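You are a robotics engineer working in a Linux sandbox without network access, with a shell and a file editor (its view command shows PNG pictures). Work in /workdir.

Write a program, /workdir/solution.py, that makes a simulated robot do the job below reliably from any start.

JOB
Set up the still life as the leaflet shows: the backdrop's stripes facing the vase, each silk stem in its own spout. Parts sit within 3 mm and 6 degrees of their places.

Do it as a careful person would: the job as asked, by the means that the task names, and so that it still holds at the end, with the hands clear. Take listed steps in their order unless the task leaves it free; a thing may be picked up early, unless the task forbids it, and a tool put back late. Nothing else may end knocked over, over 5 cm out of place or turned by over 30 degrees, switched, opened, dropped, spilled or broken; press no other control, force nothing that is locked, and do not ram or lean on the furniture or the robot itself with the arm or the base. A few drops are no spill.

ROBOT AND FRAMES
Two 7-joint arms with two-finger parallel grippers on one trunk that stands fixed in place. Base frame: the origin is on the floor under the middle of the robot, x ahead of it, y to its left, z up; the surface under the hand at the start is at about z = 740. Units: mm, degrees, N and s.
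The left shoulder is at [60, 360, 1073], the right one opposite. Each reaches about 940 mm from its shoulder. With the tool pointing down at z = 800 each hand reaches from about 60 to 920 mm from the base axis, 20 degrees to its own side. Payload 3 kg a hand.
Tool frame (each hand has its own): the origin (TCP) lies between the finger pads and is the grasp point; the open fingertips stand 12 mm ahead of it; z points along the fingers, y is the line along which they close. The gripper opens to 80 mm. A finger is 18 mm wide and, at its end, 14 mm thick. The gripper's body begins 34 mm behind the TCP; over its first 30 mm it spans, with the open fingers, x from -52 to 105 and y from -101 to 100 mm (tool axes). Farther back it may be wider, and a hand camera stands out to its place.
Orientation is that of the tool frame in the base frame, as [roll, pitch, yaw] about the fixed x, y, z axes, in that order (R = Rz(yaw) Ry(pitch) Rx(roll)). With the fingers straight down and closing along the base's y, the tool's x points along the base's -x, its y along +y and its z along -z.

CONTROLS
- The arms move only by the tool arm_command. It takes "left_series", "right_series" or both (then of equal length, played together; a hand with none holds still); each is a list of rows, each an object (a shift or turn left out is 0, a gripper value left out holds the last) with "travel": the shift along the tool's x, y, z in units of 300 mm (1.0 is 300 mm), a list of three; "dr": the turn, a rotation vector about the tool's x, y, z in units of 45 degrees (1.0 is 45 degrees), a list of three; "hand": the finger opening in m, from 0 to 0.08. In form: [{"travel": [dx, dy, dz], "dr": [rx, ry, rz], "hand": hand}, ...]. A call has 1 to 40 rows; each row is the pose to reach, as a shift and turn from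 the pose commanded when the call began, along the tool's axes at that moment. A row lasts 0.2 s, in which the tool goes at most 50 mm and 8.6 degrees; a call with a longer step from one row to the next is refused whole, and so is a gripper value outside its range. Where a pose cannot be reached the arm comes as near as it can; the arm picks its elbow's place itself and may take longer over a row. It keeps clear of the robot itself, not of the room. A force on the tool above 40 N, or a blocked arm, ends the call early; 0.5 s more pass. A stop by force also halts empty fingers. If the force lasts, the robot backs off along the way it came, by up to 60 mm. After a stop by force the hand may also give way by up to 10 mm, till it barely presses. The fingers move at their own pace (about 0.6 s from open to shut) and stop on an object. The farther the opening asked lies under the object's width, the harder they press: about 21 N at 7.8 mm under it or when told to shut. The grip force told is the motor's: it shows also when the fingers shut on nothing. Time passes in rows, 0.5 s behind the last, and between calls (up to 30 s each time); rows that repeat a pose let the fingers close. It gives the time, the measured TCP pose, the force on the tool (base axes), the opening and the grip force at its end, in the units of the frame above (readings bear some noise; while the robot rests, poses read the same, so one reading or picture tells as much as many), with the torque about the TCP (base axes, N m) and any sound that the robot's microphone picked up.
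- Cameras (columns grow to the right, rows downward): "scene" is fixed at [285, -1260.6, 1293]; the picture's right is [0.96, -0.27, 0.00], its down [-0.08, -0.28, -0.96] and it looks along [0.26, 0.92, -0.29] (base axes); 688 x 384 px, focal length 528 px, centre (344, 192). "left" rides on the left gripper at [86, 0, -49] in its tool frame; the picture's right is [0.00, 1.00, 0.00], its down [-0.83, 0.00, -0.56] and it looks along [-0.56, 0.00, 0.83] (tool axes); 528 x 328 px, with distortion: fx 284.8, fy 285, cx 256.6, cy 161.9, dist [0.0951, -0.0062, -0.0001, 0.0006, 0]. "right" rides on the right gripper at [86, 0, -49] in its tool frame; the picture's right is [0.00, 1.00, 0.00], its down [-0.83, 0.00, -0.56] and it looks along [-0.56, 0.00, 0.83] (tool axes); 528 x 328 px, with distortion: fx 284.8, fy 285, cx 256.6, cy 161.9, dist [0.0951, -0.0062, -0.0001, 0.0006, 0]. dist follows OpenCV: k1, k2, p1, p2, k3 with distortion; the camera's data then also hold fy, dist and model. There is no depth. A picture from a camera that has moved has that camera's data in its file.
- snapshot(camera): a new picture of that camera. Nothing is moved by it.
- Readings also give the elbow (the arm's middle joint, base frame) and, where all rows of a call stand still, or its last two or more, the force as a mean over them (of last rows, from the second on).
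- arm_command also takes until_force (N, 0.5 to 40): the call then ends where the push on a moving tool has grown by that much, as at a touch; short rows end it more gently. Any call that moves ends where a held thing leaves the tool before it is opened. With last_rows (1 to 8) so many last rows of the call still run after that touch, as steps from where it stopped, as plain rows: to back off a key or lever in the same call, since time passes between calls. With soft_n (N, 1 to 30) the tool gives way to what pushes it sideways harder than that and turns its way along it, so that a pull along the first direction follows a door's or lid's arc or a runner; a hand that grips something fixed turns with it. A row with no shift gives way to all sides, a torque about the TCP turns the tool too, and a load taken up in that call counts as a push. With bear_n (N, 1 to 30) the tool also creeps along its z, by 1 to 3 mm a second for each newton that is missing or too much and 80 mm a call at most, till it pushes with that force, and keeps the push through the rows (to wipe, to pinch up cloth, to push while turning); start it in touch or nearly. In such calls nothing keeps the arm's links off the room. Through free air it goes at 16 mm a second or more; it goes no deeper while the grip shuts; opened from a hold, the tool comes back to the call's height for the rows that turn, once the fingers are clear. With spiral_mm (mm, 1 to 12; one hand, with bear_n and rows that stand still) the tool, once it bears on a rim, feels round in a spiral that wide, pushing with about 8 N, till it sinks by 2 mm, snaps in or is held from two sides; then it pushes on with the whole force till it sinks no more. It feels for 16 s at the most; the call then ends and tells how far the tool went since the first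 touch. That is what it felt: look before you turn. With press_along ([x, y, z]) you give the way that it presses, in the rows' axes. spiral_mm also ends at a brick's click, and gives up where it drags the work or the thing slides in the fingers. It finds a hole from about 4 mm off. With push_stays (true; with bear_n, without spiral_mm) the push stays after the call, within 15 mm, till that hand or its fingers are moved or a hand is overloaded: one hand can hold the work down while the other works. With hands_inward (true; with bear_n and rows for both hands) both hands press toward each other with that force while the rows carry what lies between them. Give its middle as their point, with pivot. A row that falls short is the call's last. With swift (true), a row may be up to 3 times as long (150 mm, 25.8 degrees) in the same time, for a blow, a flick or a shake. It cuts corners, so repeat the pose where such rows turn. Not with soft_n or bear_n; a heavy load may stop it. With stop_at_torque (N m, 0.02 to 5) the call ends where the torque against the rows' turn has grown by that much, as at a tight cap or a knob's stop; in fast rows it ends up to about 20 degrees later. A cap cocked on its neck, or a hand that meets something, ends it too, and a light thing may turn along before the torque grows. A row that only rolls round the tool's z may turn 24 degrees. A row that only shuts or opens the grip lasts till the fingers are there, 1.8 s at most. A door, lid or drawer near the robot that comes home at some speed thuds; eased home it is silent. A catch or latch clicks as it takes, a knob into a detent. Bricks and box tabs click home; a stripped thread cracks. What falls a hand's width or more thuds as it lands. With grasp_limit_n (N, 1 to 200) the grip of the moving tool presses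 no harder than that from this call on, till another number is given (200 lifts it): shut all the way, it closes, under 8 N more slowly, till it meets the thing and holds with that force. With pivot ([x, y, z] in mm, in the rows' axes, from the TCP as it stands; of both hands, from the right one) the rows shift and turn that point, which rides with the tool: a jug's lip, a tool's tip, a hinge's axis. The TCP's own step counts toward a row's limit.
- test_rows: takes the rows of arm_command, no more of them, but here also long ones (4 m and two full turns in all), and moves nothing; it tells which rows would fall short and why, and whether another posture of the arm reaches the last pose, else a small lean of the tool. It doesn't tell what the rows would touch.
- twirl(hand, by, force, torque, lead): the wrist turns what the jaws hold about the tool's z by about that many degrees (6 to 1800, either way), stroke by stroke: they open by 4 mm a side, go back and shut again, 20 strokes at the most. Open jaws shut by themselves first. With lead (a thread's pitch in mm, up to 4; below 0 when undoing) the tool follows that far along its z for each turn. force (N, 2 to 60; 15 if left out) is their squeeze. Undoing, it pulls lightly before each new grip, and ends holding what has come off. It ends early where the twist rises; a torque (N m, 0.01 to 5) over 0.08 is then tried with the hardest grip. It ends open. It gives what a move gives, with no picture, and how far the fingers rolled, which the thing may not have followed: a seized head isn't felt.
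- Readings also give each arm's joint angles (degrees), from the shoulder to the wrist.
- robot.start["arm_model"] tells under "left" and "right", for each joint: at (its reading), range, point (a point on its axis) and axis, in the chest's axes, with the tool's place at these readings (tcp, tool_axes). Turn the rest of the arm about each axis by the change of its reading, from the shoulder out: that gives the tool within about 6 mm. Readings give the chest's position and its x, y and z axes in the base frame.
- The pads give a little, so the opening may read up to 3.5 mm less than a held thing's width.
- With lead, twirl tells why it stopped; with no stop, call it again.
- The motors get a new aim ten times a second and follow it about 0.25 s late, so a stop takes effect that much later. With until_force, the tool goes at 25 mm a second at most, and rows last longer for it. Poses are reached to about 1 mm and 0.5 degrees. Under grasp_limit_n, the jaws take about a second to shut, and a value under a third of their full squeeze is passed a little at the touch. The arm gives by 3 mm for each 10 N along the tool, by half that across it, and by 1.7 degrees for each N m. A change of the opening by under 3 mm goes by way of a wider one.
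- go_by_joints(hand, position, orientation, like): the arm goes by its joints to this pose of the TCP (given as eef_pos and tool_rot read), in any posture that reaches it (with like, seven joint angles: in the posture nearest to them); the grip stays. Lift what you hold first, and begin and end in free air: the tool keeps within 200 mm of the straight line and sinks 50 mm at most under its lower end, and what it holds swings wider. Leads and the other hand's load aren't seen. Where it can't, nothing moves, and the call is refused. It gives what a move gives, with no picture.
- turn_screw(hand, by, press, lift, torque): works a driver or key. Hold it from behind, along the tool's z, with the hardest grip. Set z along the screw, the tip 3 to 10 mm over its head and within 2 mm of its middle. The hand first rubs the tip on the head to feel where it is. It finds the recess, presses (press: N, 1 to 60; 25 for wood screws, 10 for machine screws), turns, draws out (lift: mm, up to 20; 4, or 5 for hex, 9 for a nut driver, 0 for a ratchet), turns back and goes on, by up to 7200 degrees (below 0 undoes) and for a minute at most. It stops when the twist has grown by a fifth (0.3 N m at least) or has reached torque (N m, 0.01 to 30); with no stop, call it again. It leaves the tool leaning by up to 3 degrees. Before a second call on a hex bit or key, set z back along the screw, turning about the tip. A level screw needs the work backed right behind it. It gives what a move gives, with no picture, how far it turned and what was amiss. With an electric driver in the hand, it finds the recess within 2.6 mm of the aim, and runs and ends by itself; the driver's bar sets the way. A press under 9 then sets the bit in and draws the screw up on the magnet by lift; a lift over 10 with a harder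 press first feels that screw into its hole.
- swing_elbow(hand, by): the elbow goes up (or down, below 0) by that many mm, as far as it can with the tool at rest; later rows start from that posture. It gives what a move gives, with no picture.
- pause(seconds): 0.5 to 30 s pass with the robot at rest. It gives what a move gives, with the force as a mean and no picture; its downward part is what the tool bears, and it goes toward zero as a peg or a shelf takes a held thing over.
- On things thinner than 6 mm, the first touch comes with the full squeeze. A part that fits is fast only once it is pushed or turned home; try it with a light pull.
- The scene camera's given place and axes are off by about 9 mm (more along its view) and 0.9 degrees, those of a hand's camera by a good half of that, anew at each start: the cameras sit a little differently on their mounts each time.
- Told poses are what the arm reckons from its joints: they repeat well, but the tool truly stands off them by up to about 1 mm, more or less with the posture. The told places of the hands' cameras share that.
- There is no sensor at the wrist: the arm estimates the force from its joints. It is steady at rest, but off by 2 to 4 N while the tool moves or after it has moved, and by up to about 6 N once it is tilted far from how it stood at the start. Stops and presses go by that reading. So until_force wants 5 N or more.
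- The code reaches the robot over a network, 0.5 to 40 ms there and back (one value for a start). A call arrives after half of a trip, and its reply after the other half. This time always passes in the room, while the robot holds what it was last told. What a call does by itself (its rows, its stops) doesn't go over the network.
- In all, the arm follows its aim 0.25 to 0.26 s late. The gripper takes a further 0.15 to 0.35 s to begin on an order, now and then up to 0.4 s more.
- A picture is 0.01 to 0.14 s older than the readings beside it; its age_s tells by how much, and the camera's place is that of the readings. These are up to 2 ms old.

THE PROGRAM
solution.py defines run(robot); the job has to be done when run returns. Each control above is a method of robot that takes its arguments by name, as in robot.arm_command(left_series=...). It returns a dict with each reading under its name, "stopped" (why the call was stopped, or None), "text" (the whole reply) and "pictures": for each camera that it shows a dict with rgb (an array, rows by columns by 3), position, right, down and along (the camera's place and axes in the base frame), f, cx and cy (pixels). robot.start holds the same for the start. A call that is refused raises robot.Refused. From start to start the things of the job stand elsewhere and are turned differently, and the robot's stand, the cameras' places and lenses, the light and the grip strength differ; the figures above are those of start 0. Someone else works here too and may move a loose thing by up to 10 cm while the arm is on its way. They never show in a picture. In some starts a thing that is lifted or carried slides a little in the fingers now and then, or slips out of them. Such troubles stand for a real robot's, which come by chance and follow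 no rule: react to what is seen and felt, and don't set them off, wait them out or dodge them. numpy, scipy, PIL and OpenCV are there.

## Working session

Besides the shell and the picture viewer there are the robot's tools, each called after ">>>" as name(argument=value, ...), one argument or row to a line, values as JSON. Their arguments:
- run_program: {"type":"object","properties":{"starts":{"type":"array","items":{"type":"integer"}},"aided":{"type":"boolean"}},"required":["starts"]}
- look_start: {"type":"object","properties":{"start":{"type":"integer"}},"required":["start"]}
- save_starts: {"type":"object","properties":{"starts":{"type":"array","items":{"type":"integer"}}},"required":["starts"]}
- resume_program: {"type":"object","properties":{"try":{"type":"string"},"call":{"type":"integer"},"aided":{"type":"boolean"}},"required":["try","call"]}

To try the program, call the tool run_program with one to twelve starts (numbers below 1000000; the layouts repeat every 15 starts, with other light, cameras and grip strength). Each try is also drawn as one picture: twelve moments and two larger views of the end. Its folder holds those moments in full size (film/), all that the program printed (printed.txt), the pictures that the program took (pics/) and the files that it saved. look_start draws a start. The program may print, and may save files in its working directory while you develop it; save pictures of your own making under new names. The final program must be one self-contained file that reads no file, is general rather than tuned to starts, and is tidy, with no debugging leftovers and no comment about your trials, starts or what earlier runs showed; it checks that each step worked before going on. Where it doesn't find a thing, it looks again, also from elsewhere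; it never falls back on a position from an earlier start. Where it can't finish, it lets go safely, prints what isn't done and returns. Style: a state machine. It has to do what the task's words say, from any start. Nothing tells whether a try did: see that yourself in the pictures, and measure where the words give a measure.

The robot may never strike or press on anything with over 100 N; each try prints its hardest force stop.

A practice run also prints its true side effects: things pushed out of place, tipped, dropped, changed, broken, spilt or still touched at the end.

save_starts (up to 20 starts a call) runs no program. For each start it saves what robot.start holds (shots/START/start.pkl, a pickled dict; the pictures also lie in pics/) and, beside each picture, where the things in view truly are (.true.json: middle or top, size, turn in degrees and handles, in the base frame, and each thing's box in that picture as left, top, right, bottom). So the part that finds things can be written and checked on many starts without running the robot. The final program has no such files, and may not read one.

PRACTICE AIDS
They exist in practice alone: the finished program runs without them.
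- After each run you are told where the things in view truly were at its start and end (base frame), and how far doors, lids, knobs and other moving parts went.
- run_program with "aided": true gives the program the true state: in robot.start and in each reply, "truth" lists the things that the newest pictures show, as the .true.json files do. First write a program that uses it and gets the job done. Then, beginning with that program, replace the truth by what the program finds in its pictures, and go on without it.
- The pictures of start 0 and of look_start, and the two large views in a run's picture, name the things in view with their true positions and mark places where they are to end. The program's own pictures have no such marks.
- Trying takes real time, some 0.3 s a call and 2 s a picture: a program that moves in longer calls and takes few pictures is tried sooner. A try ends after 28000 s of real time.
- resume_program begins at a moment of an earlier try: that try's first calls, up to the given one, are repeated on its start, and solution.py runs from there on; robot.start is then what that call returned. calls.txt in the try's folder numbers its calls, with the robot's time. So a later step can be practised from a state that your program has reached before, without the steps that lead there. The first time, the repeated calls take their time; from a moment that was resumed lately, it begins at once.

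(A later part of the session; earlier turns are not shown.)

```bash
cd /workdir/dev; cat src/a_*.py src/b_*.py
```

```text
"""Sets up the still life in the leaflet's order: backdrop, vase, lid, rose, daisy, poppy, sprig, fern.

Units are mm, degrees and N. A pose is a 4 x 4 matrix in the base frame.
"""
import contextlib
import copy
import itertools

import cv2
import numpy as np
from scipy.ndimage import map_coordinates
from scipy.spatial.distance import cdist
from scipy.spatial.transform import Rotation

X, Y, Z = np.eye(3)
HANDS = ("left", "right")


class Trouble(Exception):
    """A step did not work out."""


class Barred(Trouble):
    """The robot would not make a move."""


# ---------------------------------------------------------------- geometry

def norm(v):
    return np.linalg.norm(v, axis=-1)


def unit(v):
    v = np.asarray(v, float)
    return v / np.maximum(norm(v), 1e-9)[..., None]


def turn(axis, deg):
    """Rotation matrices about one unit axis, for an angle or an array of angles."""
    x, y, z = axis
    k = np.array([[0, -z, y], [z, 0, -x], [-y, x, 0.0]])
    a = np.radians(deg)[..., None, None] if np.ndim(deg) else np.radians(deg)
    return np.eye(3) + np.sin(a) * k + (1 - np.cos(a)) * (k @ k)


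def from_rotvec(v):
    return Rotation.from_rotvec(v, degrees=True).as_matrix()


def rotvec(R):
    return Rotation.from_matrix(R[:3, :3]).as_rotvec(degrees=True)


def pose(p=(0, 0, 0), R=np.eye(3)):
    T = np.eye(4)
    T[:3, :3], T[:3, 3] = R, p
    return T


def inv(T):
    return np.linalg.inv(T)


def apply(T, points):
    return np.asarray(points, float) @ T[:3, :3].T + T[:3, 3]


def shifted(T, by):
    return pose(T[:3, 3] + by, T[:3, :3])


def axes(z, x):
    """The rotation with this z axis and its x axis as near to x as can be."""
    z = unit(z)
    x = unit(x - z * np.dot(x, z))
    return np.c_[x, np.cross(z, x), z]


def angle(a, b):
    return np.degrees(np.arccos(np.clip(np.sum(unit(a) * unit(b), -1), -1, 1)))


def gap(A, B):
    """Distance and angle between two poses."""
    return norm(A[:3, 3] - B[:3, 3]), norm(rotvec(A[:3, :3].T @ B[:3, :3]))


def between(A, B, s):
    return pose(A[:3, 3] + s * (B[:3, 3] - A[:3, 3]), A[:3, :3] @ from_rotvec(s * rotvec(inv(A) @ B)))


def line(a, b, step):
    a, b = np.asarray(a, float), np.asarray(b, float)
    return np.linspace(a, b, max(2, int(np.ceil(norm(b - a) / step)) + 1))


def oval(rx, ry, z, n=32):
    a = np.linspace(0, 2 * np.pi, n, endpoint=False)
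    return np.c_[rx * np.cos(a), ry * np.sin(a), np.full(n, float(z))]


def corners(low, high):
    return np.array(list(itertools.product(*zip(low, high))), float)


def lattice(low, high, step):
    spans = [np.linspace(a, b, int(np.ceil((b - a) / step)) + 1) for a, b in zip(low, high)]
    return np.stack(np.meshgrid(*spans, indexing="ij"), -1).reshape(-1, len(spans))


# ---------------------------------------------------------------- the arms

def angle_about(axis, a, b):
    a = a - (a @ axis)[..., None] * axis
    b = b - (b @ axis)[..., None] * axis
    return np.degrees(np.arctan2(np.cross(a, b) @ axis, (a * b).sum(-1)))


def two_turns(w1, w2, a, b):
    """Both pairs of angles with turn(w1, t1) turn(w2, t2) a = b, for axes square to each other."""
    a = a + 0 * b
    u, v = b @ w1, a @ w2
    rest = (b * b).sum(-1) - u * u - v * v
    side = np.sqrt(np.where(rest >= 0, rest, np.nan))
    for sign in (1, -1):
        mid = u[..., None] * w1 + v[..., None] * w2 + sign * side[..., None] * np.cross(w1, w2)
        yield angle_about(w1, mid, b), angle_about(w2, a, mid)


class Chain:
    """The joints of one arm, kept as they stand when all read zero."""

    # Balls round the links: link, place from the shoulder (y to the inner side), radius.
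    BALLS = np.array([
        (0, 0, 0, -290, 105), (0, 0, 0, -190, 75), (0, 0, 0, -100, 70), (0, 0, 55, 0, 72), (0, 0, -55, 0, 72),
        (1, 0, 0, 90, 70), (1, 0, 0, 160, 64), (2, 10, 0, 230, 66), (2, 82, 52, 316, 64), (2, 82, -52, 316, 64),
        (3, 30, 0, 380, 68), (3, 0, 0, 440, 62), (4, 0, 15, 500, 60), (4, 0, 55, 560, 50), (4, 0, 75, 620, 45),
        (4, 0, 68, 700, 58), (5, 0, 0, 700, 58), (5, -45, 0, 700, 56), (5, -88, 0, 680, 52), (5, -88, 0, 725, 50)])

    def __init__(self, model, chest):
        self.limits = np.array(model["range"])
        self.axis = unit(np.array(model["axis"]) @ chest[:3, :3].T)
        self.point = apply(chest, model["point"])
        tool = chest @ pose(model["tcp"], axes(model["tool_axes"][2], np.array(model["tool_axes"][0])))
        R, t = self.links(-np.array(model["at"]))
        self.axis = np.einsum("kij,kj->ki", R, self.axis)
        self.point = np.einsum("kij,kj->ki", R, self.point) + t
        self.tool = pose(t[6], R[6]) @ tool
        self.ball_link = self.BALLS[:, 0].astype(int)
        self.ball_place = self.point[0] + self.BALLS[:, 1:4] * [1, -np.sign(self.point[0, 1]), 1]

    def links(self, q):
        q = np.asarray(q, float)
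        R, t, Rs, ts = np.eye(3), np.zeros(3), [], []
        for k in range(7):
            S = turn(self.axis[k], q[..., k])
            t = t + (R @ (self.point[k] - S @ self.point[k])[..., None])[..., 0]
            R = R @ S
            Rs.append(R), ts.append(t)
        return np.stack(Rs, -3), np.stack(ts, -2)

    def place(self, q):
        """The tool's place and axes and the middles of the balls, for rows of joint angles."""
        R, t = self.links(q)
        balls = np.einsum("nkij,kj->nki", R[:, self.ball_link], self.ball_place) + t[:, self.ball_link]
        return R[:, 6] @ self.tool[:3, 3] + t[:, 6], R[:, 6] @ self.tool[:3, :3], balls

    def tool_at(self, q):
        p, R, _ = self.place(np.array([q]))
        return pose(p[0], R[0])

    def slack(self, q):
        """Degrees left to the nearest joint stop or to the stretched arm."""
        ends = np.minimum(q - self.limits[:, 0], self.limits[:, 1] - q).min(-1)
        return np.minimum(ends, q[..., 3] - 33)

    def spare_reach(self, poses):
        """How much longer the stretched arm is than it has to be for each tool pose."""
        c = self.point
        to_flange = poses[:, :3, 3] - (self.tool[2, 3] - c[4, 2]) * poses[:, :3, 2] - c[0]
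        along = (to_flange * poses[:, :3, 2]).sum(1)
        across = np.sqrt(np.maximum(norm(to_flange) ** 2 - along ** 2, 0)) - norm(c[6, :2] - c[4, :2])
        return norm(c[3] - c[0]) + norm(c[4] - c[3]) - np.hypot(along, across)

    def postures(self, T):
        """All joint angles that put the tool at T, for a range of angles of the last joint."""
        w, c = self.axis, self.point
        q7 = np.arange(*self.limits[6], 3.0)
        whole = T @ inv(self.tool)
        R6 = whole[:3, :3] @ turn(w[6], -q7)
        wrist = apply(whole, c[6]) + R6 @ (c[4] - c[6])
        a, b = c[4] - c[3], c[0] - c[3]
        cos = (a @ a + b @ b - norm(wrist - c[0]) ** 2) / (2 * norm(a) * norm(b))
        q4 = (angle_about(w[3], a, b) - np.degrees(np.arccos(np.where(abs(cos) < 1, cos, np.nan)))) % 360
        R4 = turn(w[3], q4)
        from_wrist = np.einsum("kji,kj->ki", R6, c[0] - wrist)
        from_forearm = np.einsum("kji,j->ki", R4, b) - a
        found = []
        for q5, q6 in two_turns(w[4], w[5], from_wrist, from_forearm):
            R3 = R6 @ turn(w[5], -q6) @ turn(w[4], -q5) @ R4.transpose(0, 2, 1)
            for q1, q2 in two_turns(w[0], w[1], w[2], R3 @ w[2]):
                rest = turn(w[1], -q2) @ turn(w[0], -q1) @ R3
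                found.append(np.c_[q1, q2, angle_about(w[2], w[1], rest @ w[1]), q4, q5, q6, q7])
        q = np.concatenate(found)
        q = q[np.isfinite(q).all(1)]
        return q[self.slack(q) > 4]

    def follow(self, q, T):
        """The posture at T that the arm slides into from q, or None."""
        p, R, _ = self.place(np.array([q]))
        for _ in range(8):
            Rs, ts = self.links(q)
            axis = np.einsum("kij,kj->ki", Rs, self.axis)
            arm = p[0] - np.einsum("kij,kj->ki", Rs, self.point) - ts
            J = np.r_[np.radians(np.cross(axis, arm)).T, 5 * axis.T]
            error = np.r_[T[:3, 3] - p[0], 5 * rotvec(T[:3, :3] @ R[0].T)]
            if norm(error) < 0.5:
                return q if self.slack(q) > 3 else None
            q = q + np.clip(J.T @ np.linalg.solve(J @ J.T + 0.02 * np.eye(6), error), -12, 12)
            p, R, _ = self.place(np.array([q]))
        return None


def balls(points, radius):
    points = np.reshape(points, (-1, 3))
    return np.c_[points, np.full(len(points), float(radius))]


NOTHING = np.zeros((0, 4))
PALM = np.concatenate([
    balls(lattice((0, -81, -100), (0, 81, -54), 23), 21), balls(lattice((-12, -78, -40), (12, 78, -40), 24), 6),
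    balls(lattice((-40, -6, -74), (-40, 6, -54), 20), 14), balls(line((35, 0, -92), (75, 0, -74), 15), 9),
    balls((93, 0, -66), 22), balls([(0, 0, -122), (0, 0, -155)], 46), balls([(0, 68, -135), (0, -68, -135)], 26)])
FINGER = np.concatenate([balls(lattice((-5.3, 4, -4), (5.3, 10, 8), 6), 4),
                         balls([(0, 10, -11), (0, 14, -19), (0, 16, -28)], 10)])
TOOL_DOWN = axes(-Z, -X)
CAMERA = pose((86, 0, -49), axes((-0.5625, 0, 0.8268), Y))


def finger_balls(opening):
    finger = FINGER + [0, opening / 2, 0, 0]
    return np.r_[finger, finger * [1, -1, 1, 1]]


def hand_balls(opening, load=NOTHING):
    return np.concatenate([PALM, finger_balls(opening), load])


def block(T, low, high, rounding=0.0):
    """An obstacle: a box in the frame T, grown all round by rounding."""
    low, high = np.array(low, float), np.array(high, float)
    return T @ pose((low + high) / 2), (high - low) / 2, rounding


class Space:
    """What an arm has to keep clear of: blocks, and balls for the other arm."""

    def __init__(self, blocks, others=NOTHING):
        self.blocks, self.others = list(blocks), others
        self.axes = np.concatenate([b[0][:3, :3] for b in blocks], axis=1).astype(np.float32)
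        self.offsets = np.concatenate([b[0][:3, 3] @ b[0][:3, :3] for b in blocks]).astype(np.float32)
        self.halves = np.concatenate([b[1] for b in blocks]).astype(np.float32)
        self.rounding = np.array([b[2] for b in blocks], np.float32)

    def distance(self, points, spare=0.0):
        """From each point to the nearest thing; the other arm counts as spare mm nearer."""
        flat = points.reshape(-1, 3).astype(np.float32)
        d = np.abs(flat @ self.axes - self.offsets) - self.halves
        x, y, z = d[:, 0::3], d[:, 1::3], d[:, 2::3]
        outside = np.sqrt(np.maximum(x, 0) ** 2 + np.maximum(y, 0) ** 2 + np.maximum(z, 0) ** 2)
        d = (outside + np.minimum(np.maximum(np.maximum(x, y), z), 0) - self.rounding).min(1)
        if len(self.others):
            d = np.minimum(d, (cdist(flat, self.others[:, :3]) - self.others[:, 3]).min(1) - spare)
        return d.reshape(points.shape[:-1])

    def around(self, points, reach):
        """The same without the blocks that are far from all these points."""
        low, high = points.min(0), points.max(0)
        near = [b for b in self.blocks
                if norm(np.maximum(abs(apply(inv(b[0]), (low + high) / 2)) - b[1], 0)) < reach + norm(high - low) / 2 + b[2]]
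        return Space(near or self.blocks, self.others)

    def hand_room(self, poses, hand):
        poses, rooms = np.reshape(poses, (-1, 4, 4)), []
        for some in np.array_split(poses, len(poses) * len(hand) // 8000 + 1):
            points = hand[:, :3] @ some[:, :3, :3].transpose(0, 2, 1) + some[:, None, :3, 3]
            rooms.append((self.distance(points, 15) - hand[:, 3]).min(1))
        return np.concatenate(rooms)

    def hidden(self, eyes, targets, short=25):
        """For each eye, the share of the targets with something in between."""
        eyes, which = np.unique(np.round(eyes), axis=0, return_inverse=True)
        shares = []
        for eye in eyes:
            ends = targets + unit(eye - targets) * short
            points = ends + np.linspace(0, 1, 40)[:, None, None] ** 1.5 * (eye - ends)
            shares.append(np.mean(self.distance(points).min(0) < 2.5))
        return np.array(shares)[which.ravel()]


class Arm:
    """One arm with its hand and camera: its readings, its planning and its moves."""

    WEIGHTS = np.array([1.5, 1.5, 1.2, 1.2, 0.7, 0.7, 0.4])

    def __init__(self, robot, name, readings):
        self.robot, self.name, self.readings = robot, name, readings
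        chest = pose(readings["chest position"], np.array(readings["chest axes"]).T)
        self.chain = Chain(robot.start["arm_model"][name], chest)
        self.mount, self.white = np.eye(4), np.ones(3)
        self.load = NOTHING
        self.settled, self.aim, self.home = True, self.T, self.q
        self.random = np.random.default_rng(0)

    @property
    def T(self):
        R = Rotation.from_euler("xyz", self.readings[self.name + "_tool_rot"], degrees=True).as_matrix()
        return pose(self.readings[self.name + "_eef_pos"], R)

    @property
    def q(self):
        return np.array(self.readings[self.name + "_joint angles"])

    @property
    def opening(self):
        return self.readings[self.name + "_opening"]

    @property
    def hand(self):
        return hand_balls(self.opening, self.load)

    def body(self, q=None, hand=None):
        """Balls round the whole arm."""
        hand = self.hand if hand is None else hand
        p, R, links = self.chain.place(np.array([self.q if q is None else q]))
        return np.r_[np.c_[links[0], Chain.BALLS[:, 4]], np.c_[hand[:, :3] @ R[0].T + p[0], hand[:, 3]]]

    def link_room(self, q, space):
        """How far the links keep from the room, and the hand from its own upper arm."""
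        p, R, links = self.chain.place(q)
        radii = Chain.BALLS[:, 4]
        room = (space.distance(links[:, 5:], 15) - radii[5:]).min(1)
        tips = np.array([(0, 85, -75), (0, -85, -75), (93, 0, -66), (0, 0, 0)]) @ R.transpose(0, 2, 1) + p[:, None]
        own = norm(tips[:, :, None] - links[:, None, :16]) - radii[:16] - 35
        wrist = norm(links[:, 15:, None] - links[:, None, :6]) - radii[:6] - 70
        return np.minimum(room, np.minimum(own.min((1, 2)), wrist.min((1, 2))))

    def room(self, q, space, hand):
        p, R, _ = self.chain.place(q)
        points = hand[:, :3] @ R.transpose(0, 2, 1) + p[:, None]
        return np.minimum(self.link_room(q, space), (space.distance(points, 15) - hand[:, 3]).min(1))

    def posture(self, poses, space, near=None, margin=12):
        """The best postures for going through these poses in straight lines, and their cost."""
        q = self.chain.postures(poses[0])
        if not len(q):
            return None
        near = self.q if near is None else near
        room = self.link_room(q, space)
        wrist_line = np.maximum(0, 14 - abs(q[:, 5])) * np.maximum(0, 1 - abs(abs(q[:, 4]) - 90) / 40)
        cost = (0.25 * norm((q - near) * self.WEIGHTS) + 2.5 * np.maximum(0, 25 - self.chain.slack(q))
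                + np.maximum(0, 50 - room) + 0.15 * abs(q[:, 2]) + 0.1 * abs(q[:, 0]) + 2 * wrist_line)
        tried = []
        for k in np.argsort(cost):
            if room[k] < margin or any(norm(q[k] - other) < 25 for other in tried):
                continue
            tried.append(q[k])
            path = self.trace(q[k], poses)
            if path is not None and self.link_room(path, space).min() > margin - 4:
                return path, cost[k] + 2 * max(0, 15 - self.chain.slack(path).min())
            if len(tried) > 3:
                break
        return None

    def trace(self, q, poses):
        path = [q]
        for A, B in zip(poses, poses[1:]):
            distance, turned = gap(A, B)
            for s in np.linspace(0, 1, int(max(distance / 40, turned / 12)) + 2)[1:]:
                q = self.chain.follow(path[-1], between(A, B, s))
                if q is None or abs(q - path[-1]).max() > 28:
                    return None
                path.append(q)

    def route(self, goal, space, bounds=None):
        """Postures to go through by the joints, as far from everything as can be found.

        bounds: two corners of a box in which the load is to stay, if it can.
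        """
        hand, start = self.hand, self.q
        ends = np.array([start, goal])
        tight = self.room(ends, space, hand)

        def load_at(q):
            p, R, _ = self.chain.place(q)
            return R @ self.load[:, :3].mean(0) + p

        def free(a, b, margin):
            q = np.linspace(a, b, int(norm((b - a) * self.WEIGHTS) / 2.5) + 2)
            if bounded and not (abs(load_at(q) - (box.max(0) + box.min(0)) / 2) < np.ptp(box, axis=0) / 2 + 15).all():
                return False
            away = norm((q[:, None] - ends) * self.WEIGHTS)
            need = np.minimum(margin, (tight - 3 + 0.8 * away).min(1))
            return all((self.room(q[k::4], space, hand) > need[k::4]).all() for k in range(min(4, len(q))))

        attempts = [(35, 120, False), (22, 400, False), (12, 700, False)]
        if bounds is not None:
            box, attempts = np.r_[bounds, load_at(ends)], [(35, 120, True), (22, 400, True)] + attempts[1:]
        for margin, tries, bounded in attempts:
            path = ends if free(start, goal, margin) else self.grow(ends, lambda a, b: free(a, b, margin), tries)
            if path is not None:
                short = [0]
                while short[-1] < len(path) - 1:
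                    later = range(len(path) - 1, short[-1], -1)
                    short.append(next(k for k in later if k == short[-1] + 1 or free(path[short[-1]], path[k], margin)))
                return [path[k] for k in short[1:]]
        return None

    def grow(self, ends, free, tries):
        """Grows a tree of free joint moves from either end till the two meet."""
        trees = [[(end, None)] for end in ends]
        for tree in trees:
            T = self.chain.tool_at(tree[0][0])
            for by in (70 * Z, 140 * Z - 30 * X, 240 * Z - 70 * X, -80 * T[:3, 2], 60 * Z - 140 * T[:3, 2]):
                path = self.trace(tree[0][0], [T, shifted(T, by)])
                if path is not None and free(path[0], path[-1]):
                    tree.append((path[-1], 0))
        pairs = sorted(itertools.product(*(range(len(tree)) for tree in trees)), key=sum)[1:]
        low, high = self.chain.limits.T + [[8], [-8]]
        for k in range(tries):
            if pairs:
                meeting = pairs.pop(0)
            else:
                one, other = trees[k % 2], trees[1 - k % 2]
                aim = ends[0] + self.random.random() * (ends[1] - ends[0]) + self.random.normal(0, 15 + k / 12, 7)
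                aim = np.clip(aim, np.maximum(low, [-999, -999, -999, 42, -999, -999, -999]), high)
                parent = np.argmin([norm((q - aim) * self.WEIGHTS) for q, _ in one])
                step = aim - one[parent][0]
                q = one[parent][0] + step * min(1, 45 / norm(step * self.WEIGHTS))
                if not free(one[parent][0], q):
                    continue
                one.append((q, parent))
                meeting = (len(one) - 1, np.argmin([norm((x - q) * self.WEIGHTS) for x, _ in other]))[::1 - 2 * (k % 2)]
            if free(trees[0][meeting[0]][0], trees[1][meeting[1]][0]):
                halves = [[], []]
                for half, tree, node in zip(halves, trees, meeting):
                    while node is not None:
                        half.append(tree[node][0])
                        node = tree[node][1]
                return halves[0][::-1] + halves[1]
        return None

    def note(self, reply):
        self.readings.update({k: v for k, v in reply.items() if k != "pictures"})
        return reply.get("stopped")

    def travel(self, route, T):
        """Goes through free air along a route that ends at the pose T."""
        for q in route[:-1]:
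            self.swing(q, self.chain.tool_at(q))
        self.swing(route[-1], T)

    def swing(self, q, T, splits=3):
        start = self.q
        if abs(q - start).max() < 0.3:
            return
        try:
            orientation = Rotation.from_matrix(T[:3, :3]).as_euler("xyz", degrees=True)
            stopped = self.note(self.robot.go_by_joints(
                hand=self.name, position=T[:3, 3].tolist(), orientation=orientation.tolist(), like=q.tolist()))
        except self.robot.Refused as why:
            if not splits:
                raise Barred(f"the {self.name} arm refuses a move: {why}")
            middle = (start + q) / 2
            self.swing(middle, self.chain.tool_at(middle), splits - 1)
            return self.swing(q, T, splits - 1)
        self.settled, self.aim = False, self.T if stopped else T
        if stopped or gap(self.T, T)[0] > 10:
            raise Trouble(f"the {self.name} arm was stopped on its way: {stopped}")

    def slide(self, *poses, speed=100, opening=None, hold=0, **options):
        """Moves the tool through poses in straight lines; returns why it was stopped, if it was."""
        path = []
        for A, B in zip((self.aim,) + poses, poses):
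            distance, turned = gap(A, B)
            count = int(np.ceil(max(distance / (0.2 * speed), turned / min(7.5, 0.06 * speed), 1)))
            path += [between(A, B, (k + 1) / count) for k in range(count)]
        while len(path) + hold > 40:
            path = path[::-2][::-1]
        rows = [{"travel": (T[:3, 3] / 300).tolist(), "dr": (rotvec(T) / 45).tolist()}
                for T in inv(self.aim) @ np.array(path + path[-1:] * hold)]
        if opening is not None:
            rows[0]["hand"] = float(np.clip(opening, 0, 80)) / 1000
        stopped = self.note(self.robot.arm_command(**{self.name + "_series": rows}, **options))
        if stopped and "on the row's line" in stopped:
            passed = [between(A, B, s) for A, B in zip([self.aim] + path, path) for s in np.linspace(0, 1, 9)]
            self.aim = min(passed, key=lambda T: norm(T[:3, 3] - self.T[:3, 3]))
        else:
            self.aim = self.T if stopped else poses[-1]
        self.settled = hold >= 3 and not stopped
        return stopped

    def aiming_at(self, T):
        """The pose to ask for so that the tool, which hangs a little askew, comes to T."""
        return pose(T[:3, 3], (self.aim @ inv(self.T) @ T)[:3, :3])

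    def grip(self, opening):
        self.slide(self.aim, opening=opening, hold=4)
        return self.opening

    def settle(self):
        if not self.settled:
            self.note(self.robot.pause(seconds=0.5))
            self.settled = True

    def look(self, blocks, spheres):
        """A picture from the hand at rest, without what these things and its own fingers cover."""
        self.settle()
        view = View(self.robot.snapshot(camera=self.name)["pictures"][self.name], self.mount, self.white)
        view.cover(blocks)
        for side in (1, -1):
            for low, high in (((-10, -1, -7), (10, 16, 13)), ((-11, 4, -40), (11, 28, -5))):
                view.open_to[view.hull(apply(self.T, (corners(low, high) + Y * self.opening / 2) * [1, side, 1]), 4)] = 0
        return view.behind(spheres)
```

```bash
cd /workdir/dev; cat src/c_*.py
```

```text
# ---------------------------------------------------------------- pictures and model fitting

# Hues: shares of red over green and of green over blue, the distances at which they fade, pixels to grow by.
HUES = {"rose": (0.25, -0.08, 0.07, 0.11, 0), "poppy": (0.28, 0.18, 0.08, 0.14, 0), "daisy": (0.08, 0.27, 0.05, 0.1, 1),
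        "fern": (-0.19, 0.17, 0.07, 0.12, 0), "sprig": (-0.065, 0.3, 0.06, 0.11, 0), "china": (0.004, 0.008, 0.016, 0.03, 0)}


def ramp(x, zero, one):
    return np.clip((x - zero) / (one - zero), 0, 1)


class View:
    """One picture with its camera. Colours are balanced so that the stage is neutral."""

    def __init__(self, picture, mount=np.eye(4), white=np.ones(3)):
        self.raw = picture["rgb"].astype(np.float32)
        self.white = np.asarray(white, np.float32)
        self.told = pose(picture["position"], axes(picture["along"], np.array(picture["right"], float)))
        self.T = self.told @ mount
        self.f = np.array([picture["f"], picture.get("fy", picture["f"])])
        self.centre = np.array([picture["cx"], picture["cy"]])
        self.dist = np.array(picture.get("dist", np.zeros(5)), float)
        self.size = np.array(self.raw.shape[1::-1])
        self.open_to = np.full(self.raw.shape[:2], 1e4, np.float32)
        self.channels = {}

    @property
    def eye(self):
        return self.T[:3, 3]

    def carried(self, motion):
        """The same picture as a view of a thing that has made this motion since."""
        view = copy.copy(self)
        view.T = motion @ self.T
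        return view

    def behind(self, spheres):
        """The same view without what these balls cover."""
        view = copy.copy(self)
        view.open_to = self.open_to.copy()
        depth = self.depth(spheres[:, :3])
        for k in np.nonzero(depth > spheres[:, 3] + 10)[0]:
            middle = np.clip(self.project(spheres[k, :3]), -3000, 3000).astype(int)
            mask = cv2.circle(np.zeros(self.open_to.shape, np.uint8), middle.tolist(),
                              int(self.f[0] * spheres[k, 3] / depth[k] + 2), 1, -1)
            np.minimum(view.open_to, depth[k] - spheres[k, 3], out=view.open_to, where=mask > 0)
        return view

    def depth(self, points):
        return (points - self.eye) @ self.T[:3, 2]

    def project(self, points):
        c = (np.asarray(points, float) - self.eye) @ self.T[:3, :3]
        z = np.maximum(c[..., 2], 1.0)
        x, y = c[..., 0] / z, c[..., 1] / z
        r = np.minimum(x * x + y * y, 2.0)
        k1, k2, p1, p2, k3 = self.dist
        g = 1 + r * (k1 + r * (k2 + r * k3))
        bent = [x * g + 2 * p1 * x * y + p2 * (r + 2 * x * x), y * g + p1 * (r + 2 * y * y) + 2 * p2 * x * y]
        return np.stack(bent, -1) * self.f + self.centre

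    def rays(self, pixels):
        K = np.array([[self.f[0], 0, self.centre[0]], [0, self.f[1], self.centre[1]], [0, 0, 1]])
        flat = cv2.undistortPoints(np.asarray(pixels, float).reshape(-1, 1, 2), K, self.dist).reshape(-1, 2)
        return unit(np.c_[flat, np.ones(len(flat))] @ self.T[:3, :3].T)

    def at(self, image, pixels):
        return map_coordinates(image, [pixels[..., 1], pixels[..., 0]], order=1, mode="nearest")

    def shows(self, pixels, depth):
        """Which points lie in the picture with no known thing before them."""
        inside = ((pixels >= 2) & (pixels < self.size - 3)).all(-1) & (depth > 30)
        i = np.where(inside[..., None], pixels + 0.5, 0).astype(int)
        return inside & (self.open_to[i[..., 1], i[..., 0]] > depth)

    def sample(self, image, points):
        """The picture's values at these points, and which of them are in view."""
        pixels = self.project(points)
        i = np.clip(pixels + 0.5, 0, self.size - 1).astype(int)
        return image[i[..., 1], i[..., 0]], self.shows(pixels, self.depth(points))

    def hull(self, points, border):
        """The pixels that a convex thing covers."""
        points, mask = points[self.depth(points) > 5], np.zeros(self.open_to.shape, np.uint8)
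        if len(points) > 2:
            hull = cv2.convexHull(np.clip(self.project(points), -3000, 3000).astype(np.int32))
            cv2.polylines(cv2.fillConvexPoly(mask, hull, 1), [hull], True, 1, 2 * border + 1)
        return mask > 0

    def cover(self, blocks):
        """Notes how far the view is open before it meets these blocks."""
        rays = self.rays(lattice((0, 0), self.size - 1, 3))
        reach = np.full(len(rays), 1e4)
        for T, half, _ in blocks:
            start, way = apply(inv(T), self.eye), rays @ T[:3, :3] + 1e-9
            one, two = (-half - start) / way, (half - start) / way
            enter, leave = np.minimum(one, two).max(1), np.maximum(one, two).min(1)
            reach = np.where((enter < leave) & (enter > 0), np.minimum(reach, enter + 14), reach)
        reach = (reach * (rays @ self.T[:3, 2])).reshape(-(-(self.size[0] - 1) // 3) + 1, -1).T
        self.open_to = np.minimum(self.open_to, cv2.resize(cv2.dilate(reach.astype(np.float32), None), tuple(self.size)))

    def channel(self, name):
        """A picture of how much each pixel has of one colour, little changed by shade."""
        if name not in self.channels:
            r, g, b = cv2.GaussianBlur(self.raw / self.white, (0, 0), 0.6).transpose(2, 0, 1)
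            total = r + g + b + 30
            if name in HUES:
                red, yellow, near, far, grown = HUES[name]
                image = ramp(np.hypot((r - g) / total - red, (g - b) / total - yellow), far, near)
                self.channels[name] = cv2.dilate(image, None, iterations=grown)
            else:
                self.channels[name] = {
                    "dark": lambda: -0.3 * np.log(total),
                    "white": lambda: 0.3 * np.log((np.minimum(np.minimum(r, g), b) + 20) / (np.median(b) + 20)),
                    "blue": lambda: (b - (r + g) / 2) / total,
                    "green": lambda: (g - np.maximum(r, b)) / total,
                    "lime": lambda: (g - (r + b) / 2) / total,
                    "yellow": lambda: (np.minimum(r, g) - b) / total,
                    "stalk": lambda: ramp(cv2.dilate(self.channel("green"), None), 0.01, 0.045),
                    "glaze": lambda: ramp(self.channel("blue"), 0.08, 0.16),
                }[name]()
        return self.channels[name]


class Shape:
    """A part's looks: convex pieces whose outline shows in one colour, and marks on it.

    A mark is (points, colour, width, facing): a band of that width, or with width 0 an edge
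    with the colour on its left as seen from the side it faces.
    """

    def __init__(self, pieces, colour, marks=(), step=4.0):
        self.pieces, self.colour, self.marks, self.step = pieces, colour, marks, step

    def outline(self, view, T):
        """Points on the outline, with the outward direction in the picture."""
        hulls, found = [], []
        for piece in self.pieces:
            points = apply(T, piece)
            pixels = view.project(points)
            order = cv2.convexHull(pixels.astype(np.float32), returnPoints=False)[:, 0]
            ring = points[np.r_[order, order[0]]]
            hulls.append(np.cross(ring[:-1] - view.eye, ring[1:] - view.eye))
            run = np.r_[0, np.cumsum(norm(np.diff(ring, axis=0)))]
            stops = np.arange(self.step / 2, run[-1], self.step)
            k = np.searchsorted(run, stops) - 1
            along = unit(ring[k + 1] - ring[k])
            found.append((ring[k] + along * (stops - run[k])[:, None], along))
        points, along = (np.concatenate(x) for x in zip(*found))
        sight = points - view.eye
        beside = sight + 0.4 * unit(np.cross(along, sight))
        covered = np.any([(beside @ planes.T > 0).all(1) for planes in hulls], axis=0)
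        return points[~covered], -along[~covered]

    def features(self, view, T):
        if self.pieces:
            yield (*self.outline(view, T), self.colour, 0)
        for points, colour, width, facing in self.marks:
            points, along = apply(T, points[0]), points[1] @ T[:3, :3].T
            seen = unit(view.eye - points) @ (T[:3, :3] @ facing) > 0.2
            yield points[seen], along[seen], colour, width


class Rod(Shape):
    """A green stem along z between two heights, with some leaf blades. Its ends count if they are its true ends."""

    def __init__(self, low, high, tip=False, neck=False, blades=()):
        super().__init__(blades, "lime", step=3)
        self.heights = np.arange(low + 2, high - 1, 2.0)
        self.ends = [(low, -1)] * tip + [(high, 1)] * neck

    def features(self, view, T):
        axis = T[:3, 2]
        middles = T[:3, 3] + self.heights[:, None] * axis
        side = STEM_RADIUS * unit(np.cross(axis, middles - view.eye))
        points, along = [middles + side, middles - side], [-axis + 0 * side, axis + 0 * side]
        for height, outward in self.ends:
            sight = unit(T[:3, 3] + height * axis - view.eye)
            side = unit(np.cross(axis, sight))
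            if outward < 0 or sight @ axis > -0.35:
                rim = 1.6 * np.sign(sight @ axis) * np.cross(side, axis) * (outward < 0)
                points.append(T[:3, 3] + height * axis + rim + np.linspace(-0.6, 0.6, 4)[:, None] * side)
                along.append(np.tile(outward * side, (4, 1)))
        yield np.concatenate(points), np.concatenate(along), "green", 0
        yield from super().features(view, T)


def curve(*strands):
    """Points along some polylines, with their directions."""
    return (np.concatenate([(s[1:] + s[:-1]) / 2 for s in strands]),
            np.concatenate([unit(np.diff(s, axis=0)) for s in strands]))


def loop(points):
    return np.r_[points, points[:1]]


def feel_edges(view, points, along, colour, width, reach):
    """Looks across each model point for its edge or band, up to reach pixels away.

    Returns the points in view, the pixels' change across the edge per mm, the offsets and strengths.
    """
    pixels = view.project(points)
    seen = view.shows(pixels, view.depth(points))
    points, along, pixels = points[seen], along[seen], pixels[seen]
    tangent = unit(view.project(points + 0.1 * along) - pixels)
    normal = np.c_[-tangent[:, 1], tangent[:, 0]]
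    slope = np.stack([((view.project(points + 0.1 * e) - pixels) * normal).sum(1) for e in np.eye(3)], 1) / 0.1
    steps = np.arange(-reach - 0.5, reach + 0.6, 0.5)
    spots = pixels[:, None] + steps[None, :, None] * normal[:, None]
    image = view.channel(colour)

    def profile(offset):
        at = spots + (normal * np.reshape(offset, (-1, 1)))[:, None]
        return sum(view.at(image, at + s * tangent[:, None]) for s in (-1, 0, 1)) / 3

    if width:
        half = np.maximum(width / 2 * norm(slope), 0.9)
        fall, rise = profile(half - 1) - profile(half + 1), profile(1 - half) - profile(-half - 1)
        response = (fall + rise) / 2 - 0.25 * abs(fall - rise)
    else:
        response = profile(-1) - profile(1)
    response = response * view.shows(spots, view.depth(points)[:, None] - 30 * (view.depth(points)[:, None] > 90))
    best = np.argmax((response * (1 - 0.4 * (steps / (reach + 0.5)) ** 2))[:, 1:-1], 1) + 1
    a, b, c = (response[np.arange(len(points)), best + k] for k in (-1, 0, 1))
    bend = np.minimum(a + c - 2 * b, -1e-9)
    offset = steps[best] + 0.5 * np.clip((a - c) / (2 * bend), -1, 1)
    return points, slope, offset, np.maximum(b, 0)


def measure(shape, T, view, reach):
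    found = [feel_edges(view, *feature, reach) for feature in shape.features(view, T)]
    weights = [np.minimum(f[3] / max(np.quantile(f[3], 0.5), 0.008), 1) ** 2 if len(f[3]) else f[3] for f in found]
    points, slope, offset, strength = (np.concatenate(x) for x in zip(*found))
    return points, slope, offset, np.concatenate(weights) * np.where(strength > 0.012, 1, 0.15)


def edges_met(shape, T, view):
    """For each point of a shape that is in view, whether its edge is found there."""
    _, _, offset, weight = measure(shape, T, view, 2)
    return (abs(offset) < 1.0) & (weight > 0.15)


def fit(shape, T, views, spread, reaches=(8, 5, 3, 2, 2), wobble=0.0, mount=None):
    """Moves a shape from T onto its edges in the views; returns its pose and the share of edges met.

    spread: how far it may be off, along and about its own axes. wobble: how far each camera may be
    off its told place; the views are corrected. mount: how far all may be off alike on their mount.
    """
    sway = [wobble] * 3 + [wobble / 6] * 3
    sigma = np.maximum(np.r_[spread, np.zeros(6) if mount is None else mount, sway * len(views)], 1e-4)
    x = np.zeros(len(sigma))
    start, placed, share = T, [v.T for v in views], 0.0
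    for reach in reaches:
        rows, offsets, weights = [], [], []
        for k, view in enumerate(views):
            points, slope, offset, weight = measure(shape, T, view, reach)
            J = np.zeros((len(points), len(x)))
            for first, frame, sign in ((0, T, 1), (6, view.T, -1), (12 + 6 * k, view.T, -1)):
                J[:, first:first + 3] = sign * slope @ frame[:3, :3]
                J[:, first + 3:first + 6] = sign * np.radians(np.cross(points - frame[:3, 3], slope) @ frame[:3, :3])
            rows.append(J), offsets.append(offset), weights.append(weight)
        J, offset, weight = np.concatenate(rows), np.concatenate(offsets), np.concatenate(weights)
        if len(J) < 8:
            return T, 0.0
        step = np.zeros(len(x))
        for scale in np.geomspace(reach, reach / 5, 5):
            w = weight / (1 + ((offset - J @ step) / scale) ** 2) ** 2 / (0.5 + scale) ** 2
            step = np.linalg.solve((J.T * w) @ J + np.diag(sigma ** -2.0), (J.T * w) @ offset - x / sigma ** 2)
        x += step
        moves = [pose(m[:3], from_rotvec(m[3:])) for m in x.reshape(-1, 6)]
        T = start @ moves[0]
        for view, before, move in zip(views, placed, moves[2:]):
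            view.T = before @ moves[1] @ move
        share = float(np.mean((abs(offset - J @ step) < 1.0) & (weight > 0.15)))
    if mount is not None:
        return T, share, moves[1]
    return T, share


def evidence(views, poses, probes):
    """For each pose, how well the colours at its probe points bear it out. A probe is (points, colour, weight)."""
    poses, score = np.asarray(poses), np.zeros(len(poses))
    for points, colour, weight in probes:
        places = points @ poses[:, :3, :3].transpose(0, 2, 1) + poses[:, None, :3, 3]
        middles = places.mean(1)
        total, count = np.zeros(places.shape[:2]), np.zeros(places.shape[:2])
        for view in views:
            near = (abs(view.project(middles) - view.centre) < view.size / 2 + 90).all(1)
            values, seen = view.sample(view.channel(colour), places[near])
            total[near] += values * seen
            count[near] += seen
        score = score + weight * (total / (count + 0.5)).mean(1)
    return score


def peaks(poses, scores, count, apart):
    """The best poses that keep apart from each other."""
    scores, best = scores.copy(), []
    while len(best) < count and scores.max() > 0:
        best.append(poses[np.argmax(scores)])
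        scores[norm(poses[:, :3, 3] - best[-1][:3, 3]) < apart] = 0
    return best


def spread_out(frame, low, high, step, yaws=(0,)):
    """Upright poses all over a box."""
    places = lattice(low, high, step)
    poses = np.repeat(np.array([pose(R=turn(Z, yaw)) for yaw in yaws])[:, None], len(places), 1)
    poses[:, :, :3, 3] = places
    return frame @ poses.reshape(-1, 4, 4)
```

```bash
cd /workdir/dev; cat src/d_*.py
```

```text
# ---------------------------------------------------------------- the parts

# The stage's frame: the middle of its top, x toward the slot, y to the left, z up.
STAGE_HEIGHT = 768.0
BOARD_LEVEL, TABLE_LEVEL, RAIL_TOP = -16.0, -28.0, 22.0
STEM_RADIUS, SPOUT_DEPTH = 2.2, 29.0
RING = pose((-22, 0, 0))
SLOT = pose((58, 0, 0))
HOLDER = pose((-50, 335.5, BOARD_LEVEL), turn(Z, 90) @ turn(Y, 2))
RACK_HOLES = np.array([(x, 225, -12) for x in (70, 10, -50, -110, -170)], float)
BOARD = ((-220, -380, -30), (120, 380, BOARD_LEVEL))
PLINTH = ((-75, -140, -20), (75, 140, 0))
ON_TABLE = [BOARD, PLINTH, ((50, -136, 0), (67, 136, RAIL_TOP)), ((-46, -40, 0), (2, 40, 5)),
            ((-200, 200, -20), (100, 250, 24)), ((-188, 326, -20), (88, 346, 8))]
ROOM = [((-262, -502, -100), (450, 1600, TABLE_LEVEL)), ((-390, 503, -100), (450, 1600, TABLE_LEVEL)),
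        ((-120, 700, -30), (450, 1600, 70)), ((200, 750, -30), (450, 1600, 260)), ((445, -2000, -800), (900, 2000, 1500))]
LEAFLET_LEAN = pose(R=turn(Y, 36))
ROBOT_BASE = block(np.eye(4), (-400, -560, 0), (240, 560, 745))
HALF_TURN = pose(R=turn(Z, 180))

# The lid's frame: the middle of its plug's underside, y along the row. A spout's: its mouth, z outward.
SPOUTS = {name: pose((0, side * y, z), turn(X, -side * lean)) for name, side, y, z, lean in (
    ("rose", 1, 0, 46.1, 0), ("daisy", 1, 23.5, 44.8, 18), ("poppy", -1, 23.5, 44.8, 18),
    ("sprig", -1, 44.2, 40.8, 36), ("fern", 1, 44.2, 40.8, 36))}


def stage_shape():
    lines = []
    for side, k in itertools.product((1, -1), range(-5, 6)):
        t = np.arange(-20, 20) * 0.17 + 0.08
        p = np.c_[45.8 + 45.5 * t, 9.9 + 44.95 * (k + side * t), 0 * t]
        plain = (abs(p[:, 0] + 14) < 56) & (abs(p[:, 1]) < 135) & (norm((p - RING[:3, 3]) / [36, 54, 1]) > 1)
        lines += [p[i:i + 2] for i in np.nonzero(plain[1:] & plain[:-1])[0]]
    return Shape([corners((-75, -140, BOARD_LEVEL), (75, 140, 0)), corners((50, -135.5, 0), (66.3, 135.5, RAIL_TOP))],
                 "white", [(curve(*lines), "dark", 1, Z),
                           (curve(line((58, -125, 21), (58, 125, 21), 6)), "dark", 4, Z),
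                           (curve(loop(apply(RING, oval(24.5, 40.6, 2.6, 48)))), "dark", 6, Z)], step=6)


STAGE = stage_shape()
LEAFLET = Shape([apply(LEAFLET_LEAN, corners((0, -210, 0), (0.5, 210, 328)))], "white", step=8)


class Grip:
    """A family of holds, each a tool pose in a part's frame with a cost, less those that come too near some blocks.

    The fingers come and go at opening; they are told squeeze, and then have to read within width.
    """

    def __init__(self, holds, opening, width, squeeze=0, blocks=None, hand=None):
        self.opening, self.width, self.squeeze = opening, width, squeeze
        self.holds, self.costs = (np.array(x, float) for x in zip(*holds))
        if blocks:
            room = Space(blocks).hand_room(self.holds, hand_balls(opening) if hand is None else hand)
            self.holds, self.costs = self.holds[room > 1.5], (self.costs + 2 * np.maximum(0, 6 - room))[room > 1.5]


class Part:
    """A loose part, all in its own frame.

    shape, probes: its looks. boxes: its bulk, as (low, high, rounding). twins: turns that leave it alike.
    grips: the first takes it to its seat; the others serve only to put it aside.
    base, seat: what it belongs on, and where. entry: the poses that lead into the seat, with at most push newtons;
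    it counts as entered within slack of the last. nudges: the shifts to try where it catches on the way.
    vague: by how much a picture has to differ from the reckoned hold to be believed.
    foot: the points to be watched meanwhile, best from this distance and elevation. rest: how it is laid down.
    sunk_shape: its looks with the lower end in a hole, if they differ.
    """

    twins, rest, peek, push, slack = [np.eye(4), HALF_TURN], pose(1.5 * Z), np.zeros(3), 7, 2.5
    sunk_shape, vague = None, 0
    nudges = [0.9 * way for way in (X, -X, Y, -Y)]

    def __init__(self, height):
        self.middle = height / 2 * Z
        self.balls = np.concatenate([balls(lattice(low, high, max(1.2 * r, 4 if low[:2] == high[:2] else 18)), r)
                                     for low, high, r in self.boxes])

    def blocks(self, T=np.eye(4)):
        return [block(T, *box) for box in self.boxes]

    def balls_at(self, T):
        return np.c_[apply(T, self.balls[:, :3]), self.balls[:, 3]]

    def sharpened(self, T, views, loose):
        """A pose that fits the whole shape, made more exact by the clearest edges."""
        return T

    def misfit(self, T, seat):
        """How far and by how many degrees it is off a seat."""
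        return min((gap(T @ twin, seat) for twin in self.twins), key=lambda off: off[1])


class Backdrop(Part):
    """Its frame: the middle of its lower edge, with the stripes facing -x.

    It enters the slot corner first, and ends against the slot's back wall, which keeps it upright.
    """

    base, seat, twins, rest, peek = "stage", SLOT, [np.eye(4)], None, -45 * X
    boxes = [((0, -128, 2), (0, 128, 248), 2)]
    foot, watching = lattice((-4, -125, 30), (-4, 125, 130), 125), (300, 25)
    nudges = [by * X for by in (-0.8, 0.8, -1.6, 1.6)] + [1.5 * Y, -1.5 * Y]
    entry = [pose((back, 130 - inward, height), turn(X, -tilt)) @ pose(-130 * Y) for back, inward, height, tilt in (
        (0, 3, 29, 2), (0, 3, 15, 2), (0, -0.7, 15, 2), (0, -0.7, 14, 0), (0, 0, 8, 0), (1.3, 0, -0.7, 0))]

    def __init__(self):
        face = [(-1.5, 130, 24), (-1.5, -130, 24), (-1.5, -130, 250), (-1.5, 130, 250), (-1.5, 130, 24)]
        edges = [line(a, b, 8) for a, b in zip(face[1:], face[2:])] + [line((-1.5, 130, 0), (-1.5, -130, 0), 8)]
        for y in (-92.7, -30.9, 30.9, 92.7):
            edges += [line((-1.5, y + 10.7, 4), (-1.5, y + 10.7, 246), 12), line((-1.5, y - 10.7, 246), (-1.5, y - 10.7, 4), 12)]
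        self.shape = Shape([], "", [(curve(*edges), "yellow", 0, -X)])
        self.probes = [(lattice((-2, -124, 50), (-2, 124, 236), 62), "daisy", 1.6),
                       (lattice((-2, -93, 50), (-2, 93, 236), 62), "daisy", -1)]
        super().__init__(250)
        holds = [(pose((0, y, z), turn(X, -lean) @ axes(-Z, side * Y)), 0.4 * y + 1.5 * (z - 228) + 0.3 * lean)
                 for y, z, lean, side in itertools.product((0, 30, 60, 90), (228, 234), (0, 15, 25, 35), (1, -1))]
        self.grips = [Grip(holds, 22, (1.2, 4.5), blocks=self.blocks(pose(2 * Z)), hand=PALM)]

    def misfit(self, T, seat):
        return gap(T @ pose(self.middle), seat @ pose(self.middle))


class Vase(Part):
    """Its frame: the middle of its foot, y along its length. The fingers hold it from inside."""

    base, seat, entry, push = "stage", RING, [pose(11 * Z), pose(1.2 * Z)], 6
    vague, nudges = 2.5, [1.6 * way for way in (Y, -Y, X, -X)]
    grips = [Grip([(pose(84 * Z, TOOL_DOWN), 0)], 12, (34, 56), squeeze=80)]
    foot, watching = lattice((-15, -35, 15), (-15, 35, 70), 35), (260, 25)
    boxes = [((0, -18, 18), (0, 18, 24), 18), ((0, -28, 40), (0, 28, 60), 27.5), ((-12, -35, 78), (12, 35, 78), 10)]

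    def __init__(self):
        rings = [oval(b, a, z) for z, a, b in ((0, 36, 18.5), (4, 36, 18.5), (10, 40.2, 20.2), (20, 47.2, 23.5),
                                               (30, 52.5, 26), (42, 55, 27.5), (55, 53.8, 26.8), (68, 50.6, 25),
                                               (78, 45.3, 22.2), (88, 45.1, 22))]
        self.mouth = Shape([], "", [(curve(loop(oval(17.9, 41.1, 88, 96))), "dark", 0, Z)])
        self.shape = Shape([np.r_[a, b] for a, b in zip(rings, rings[1:])], "blue", self.mouth.marks, step=3)
        self.probes = [(np.r_[oval(18, 44, 40, 10), oval(14, 36, 78, 8)], "glaze", 2), (oval(42, 70, 45, 16), "glaze", -1)]
        super().__init__(88)

    def sharpened(self, T, views, loose):
        if angle(T[:3, 2], Z) > 5:
            return T
        upright = pose(apply(T, 88 * Z) - 88 * Z, axes(Z, T[:3, 0]))
        return fit(self.mouth, upright, views, (loose, loose, loose / 3, 0, 0, loose), (4, 3, 2, 2))[0]


class Lid(Part):
    """It is held by an outer spout, with the hand's body turned away from the backdrop."""

    base, seat, entry, push = "vase", pose(80.5 * Z), [pose(13 * Z), pose(0.7 * Z)], 6
    foot, watching = lattice((-18, -35, -5), (-18, 35, 35), 35), (220, 15)
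    boxes = [((-14, -37, 7), (14, 37, 7), 7), ((0, -26, 20), (0, 26, 30), 6.5), ((0, -42, 36), (0, 42, 39), 7)]

    def __init__(self):
        tubes = [apply(S, np.r_[oval(6.6, 6.6, 0, 16), oval(6.6, 6.6, -35, 16)]) for S in SPOUTS.values()]
        bores = [(curve(loop(apply(S, oval(3, 3, -1.6, 10)))), "dark", 0, S[:3, 2]) for S in SPOUTS.values()]
        self.shape = Shape([np.r_[oval(23.4, 46.5, 7.3), oval(23.4, 46.5, 13.4)]] + tubes, "white", bores, step=2.5)
        inside, outside = np.r_[oval(15, 36, 13, 10), [apply(S, -8 * Z) for S in SPOUTS.values()]], oval(42, 66, 8, 16)
        self.probes = [(inside, "china", 1.6), (outside, "china", -1), (inside, "white", 2), (outside, "white", -2)]
        super().__init__(46)
        others = [block(S, -30 * Z, -6.5 * Z, 6.5) for name, S in SPOUTS.items() if name != "fern"] + self.blocks()[:1]
        spare = [(SPOUTS["fern"] @ self.spout_hold(roll, lean), 15 + 0.2 * abs(lean))
                 for roll in range(-60, 61, 15) for lean in range(-80, 81, 20)]
        spare = Grip(spare, 20, (9, 17), blocks=others)
        middle = [(SPOUTS["rose"] @ self.spout_hold(0, lean), 10 + 0.3 * abs(lean)) for lean in range(-40, 41, 20)]
        self.grips = [Grip(self.both_ways([(SPOUTS["fern"] @ self.spout_hold(-45, 30), 0)]), 21, (9, 17)),
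                      Grip(self.both_ways([*zip(spare.holds, spare.costs), *middle]), 20, (9, 17))]

    @staticmethod
    def spout_hold(roll, lean):
        R = turn(Z, roll) @ axes(-Z, Y) @ turn(Y, lean)
        return pose(-R @ (-1.5, 0, 1), R)

    @staticmethod
    def both_ways(holds):
        mirror = np.diag([1.0, -1, 1, 1])
        return [(g @ half, cost) for hold, cost in holds for g in (hold, mirror @ hold @ mirror) for half in Part.twins]


class Stem(Part):
    """A silk stem. Its frame: its tip, z toward its head."""

    base, entry, rest = "lid", [pose((SPOUT_DEPTH + 5) * Z), pose(0.5 * Z)], pose(4 * Z, turn(Y, 81))
    foot, watching = line((SPOUT_DEPTH - 6) * Z, (SPOUT_DEPTH + 40) * Z, 10), (200, 10)

    def __init__(self, name, bare, length, head, probes, blades=()):
        self.bare, self.length, self.is_leaf = bare, length, bool(blades)
        self.seat = SPOUTS[name] @ pose(-SPOUT_DEPTH * Z)
        self.shape = Rod(0, bare, True, not blades, blades)
        self.boxes = [((0, 0, 2), (0, 0, bare), STEM_RADIUS), *head]
        self.probes = [(line(4 * Z, (bare - 4) * Z, 5), "stalk", 1), (line(-6 * Z, -14 * Z, 4), "stalk", -0.3), *probes]
        self.ends = [(line(Z, 5 * Z, 1), "stalk", 1), (line(-Z, -5 * Z, 1), "stalk", -1)]
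        if not blades:
            self.ends += [(bare * Z - 1.2 * points, colour, weight) for points, colour, weight in self.ends]
        super().__init__(length)
        self.sunk_shape = Rod(SPOUT_DEPTH + 2, bare, False, not blades, blades)

    @staticmethod
    def holds(heights, rolls, leans, depths, turns=(0,)):
        """Holds from the side, with the stem so deep between the fingertips. Unturned, the camera is toward its tip."""
        for height, roll, lean, depth, turned in itertools.product(heights, rolls, leans, depths, turns):
            R = turn(Z, roll) @ axes(X, -Z) @ turn(Y, lean) @ turn(Z, turned)
            yield pose(height * Z - (12 - depth) * R[:, 2], R), 0.35 * (11 - depth) ** 2

    def stalk_grip(self, holds):
        return Grip(holds, 11, (1.8, 6.5), blocks=self.blocks()[1:])


class Flower(Stem):
    twins = [pose(R=turn(Z, roll)) for roll in range(0, 360, 6)]

    def __init__(self, name, bare, length, head, probes):
        super().__init__(name, bare, length, [((0, 0, bare + 4), (0, 0, bare + 8), 4.5), head], probes)
        low = self.holds((51, 58, 65, 72), (0,), (0, 10, 20), (3, 4.5, 7, 10))
        anywhere = self.holds(range(bare - 5, 12, -6), (0,), range(-36, 37, 12), (3, 5, 9), (0, 180))
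        across_head = self.holds([head[0][2]], (0,), range(-36, 37, 12), (7,), range(0, 360, 20))
        self.grips = [
            self.stalk_grip([(g, cost + 0.3 * (g[2, 3] - 50) + 25 * abs(g[2, 2] + 0.2)) for g, cost in low]),
            self.stalk_grip([(g, cost + 0.1 * abs(g[2, 3] - 0.6 * bare) + 15 * abs(g[2, 2])) for g, cost in anywhere]),
            Grip([(g, 50 + 40 * abs(g[2, 1])) for g, _ in across_head], 60, (20, 54), blocks=self.blocks()[:2])]

    def misfit(self, T, seat):
        return norm(T[:3, 3] - seat[:3, 3]), angle(T[:3, 2], seat[:3, 2])


class Leaf(Stem):
    """Its blade spreads along y."""

    def __init__(self, name, bare, length, outlines, boxes, inside):
        blades = [np.array([(x, y, z) for y, z in outline for x in (-0.4, 0.4)]) for outline in outlines]
        outside = [(13, bare - 20), (13, bare - 10), (12, length + 6), (30, bare + 30)]
        inside, outside = (np.array([(0, side * y, z) for y, z in points for side in (1, -1)]) for points in (inside, outside))
        super().__init__(name, bare, length, [((0, -y, low), (0, y, high), 2.5) for y, low, high in boxes],
                         [(inside, name, 1), (outside, name, -0.7)], blades)
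        self.rest = pose(4 * Z, turn(Y, 90))
        rolls = [side * roll for side in (1, -1) for roll in range(35, 71, 5)]
        standing = self.holds((55, 60, 64), rolls, (10, 17, 24), (9,), (180,))
        lying = self.holds((54, 60, 66), range(-30, 31, 15), (0, 12, 24), (3, 5, 9))
        self.grips = [self.stalk_grip([*standing, *lying]),
                      self.stalk_grip(self.holds(range(20, 70, 12), range(-75, 90, 15), (-24, 0, 24), (3, 9), (0, 180)))]

    def sharpened(self, T, views, loose):
        return fit(Rod(0, self.bare, tip=True), T, views, (1, 1, 1.5, 1, 1, 0), (3, 2, 2))[0]


def bloom(name, bare):
    points = np.r_[line((bare + 12) * Z, (bare + 30) * Z, 5), oval(11, 11, bare + 24, 6)]
    return Flower(name, bare, bare + 35, ((-5.5, -5.5, bare + 22), (5.5, 5.5, bare + 22), 14), [(points, name, 1)])


# In the leaflet's order.
PARTS = {
    "backdrop": Backdrop(),
    "vase": Vase(),
    "lid": Lid(),
    "rose": bloom("rose", 100),
    "daisy": Flower("daisy", 130, 148, ((-14, -14, 143), (14, 14, 143), 6.5),
                    [(line(133 * Z, 141 * Z, 2), "daisy", 1), (line(136 * Z, 150 * Z, 4), "stalk", -0.3)]),
    "poppy": bloom("poppy", 120),
    "sprig": Leaf("sprig", 80, 155,
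                  [[(side * y, z + foot + 2.1 * side) for y, z in ((1, 2), (7, 0), (14, 2), (20, 9), (23, 17), (23, 24), (14, 22),
                                                                   (6, 17), (1.5, 9))]
                   for foot in (81.5, 104.5, 127.5) for side in (1, -1)]
                  + [[(0, 126), (8, 138), (6, 149), (0, 155), (-6, 149), (-8, 138)]],
                  [(21, 83, 152)], [(12, 92), (12, 115), (12, 138), (3, 145)]),
    "fern": Leaf("fern", 82, 158, [[(side * y, z) for y, z in ((10, 83.5), (19.5, 93), (13, 118), (6.5, 147), (0, 158))
                                    for side in (1, -1)]],
                 [(20, 86, 108), (12, 108, 132), (5, 132, 155)], [(7, 87), (13, 90), (9, 102), (7, 118), (3, 138)]),
}
STEMS = list(SPOUTS)
```

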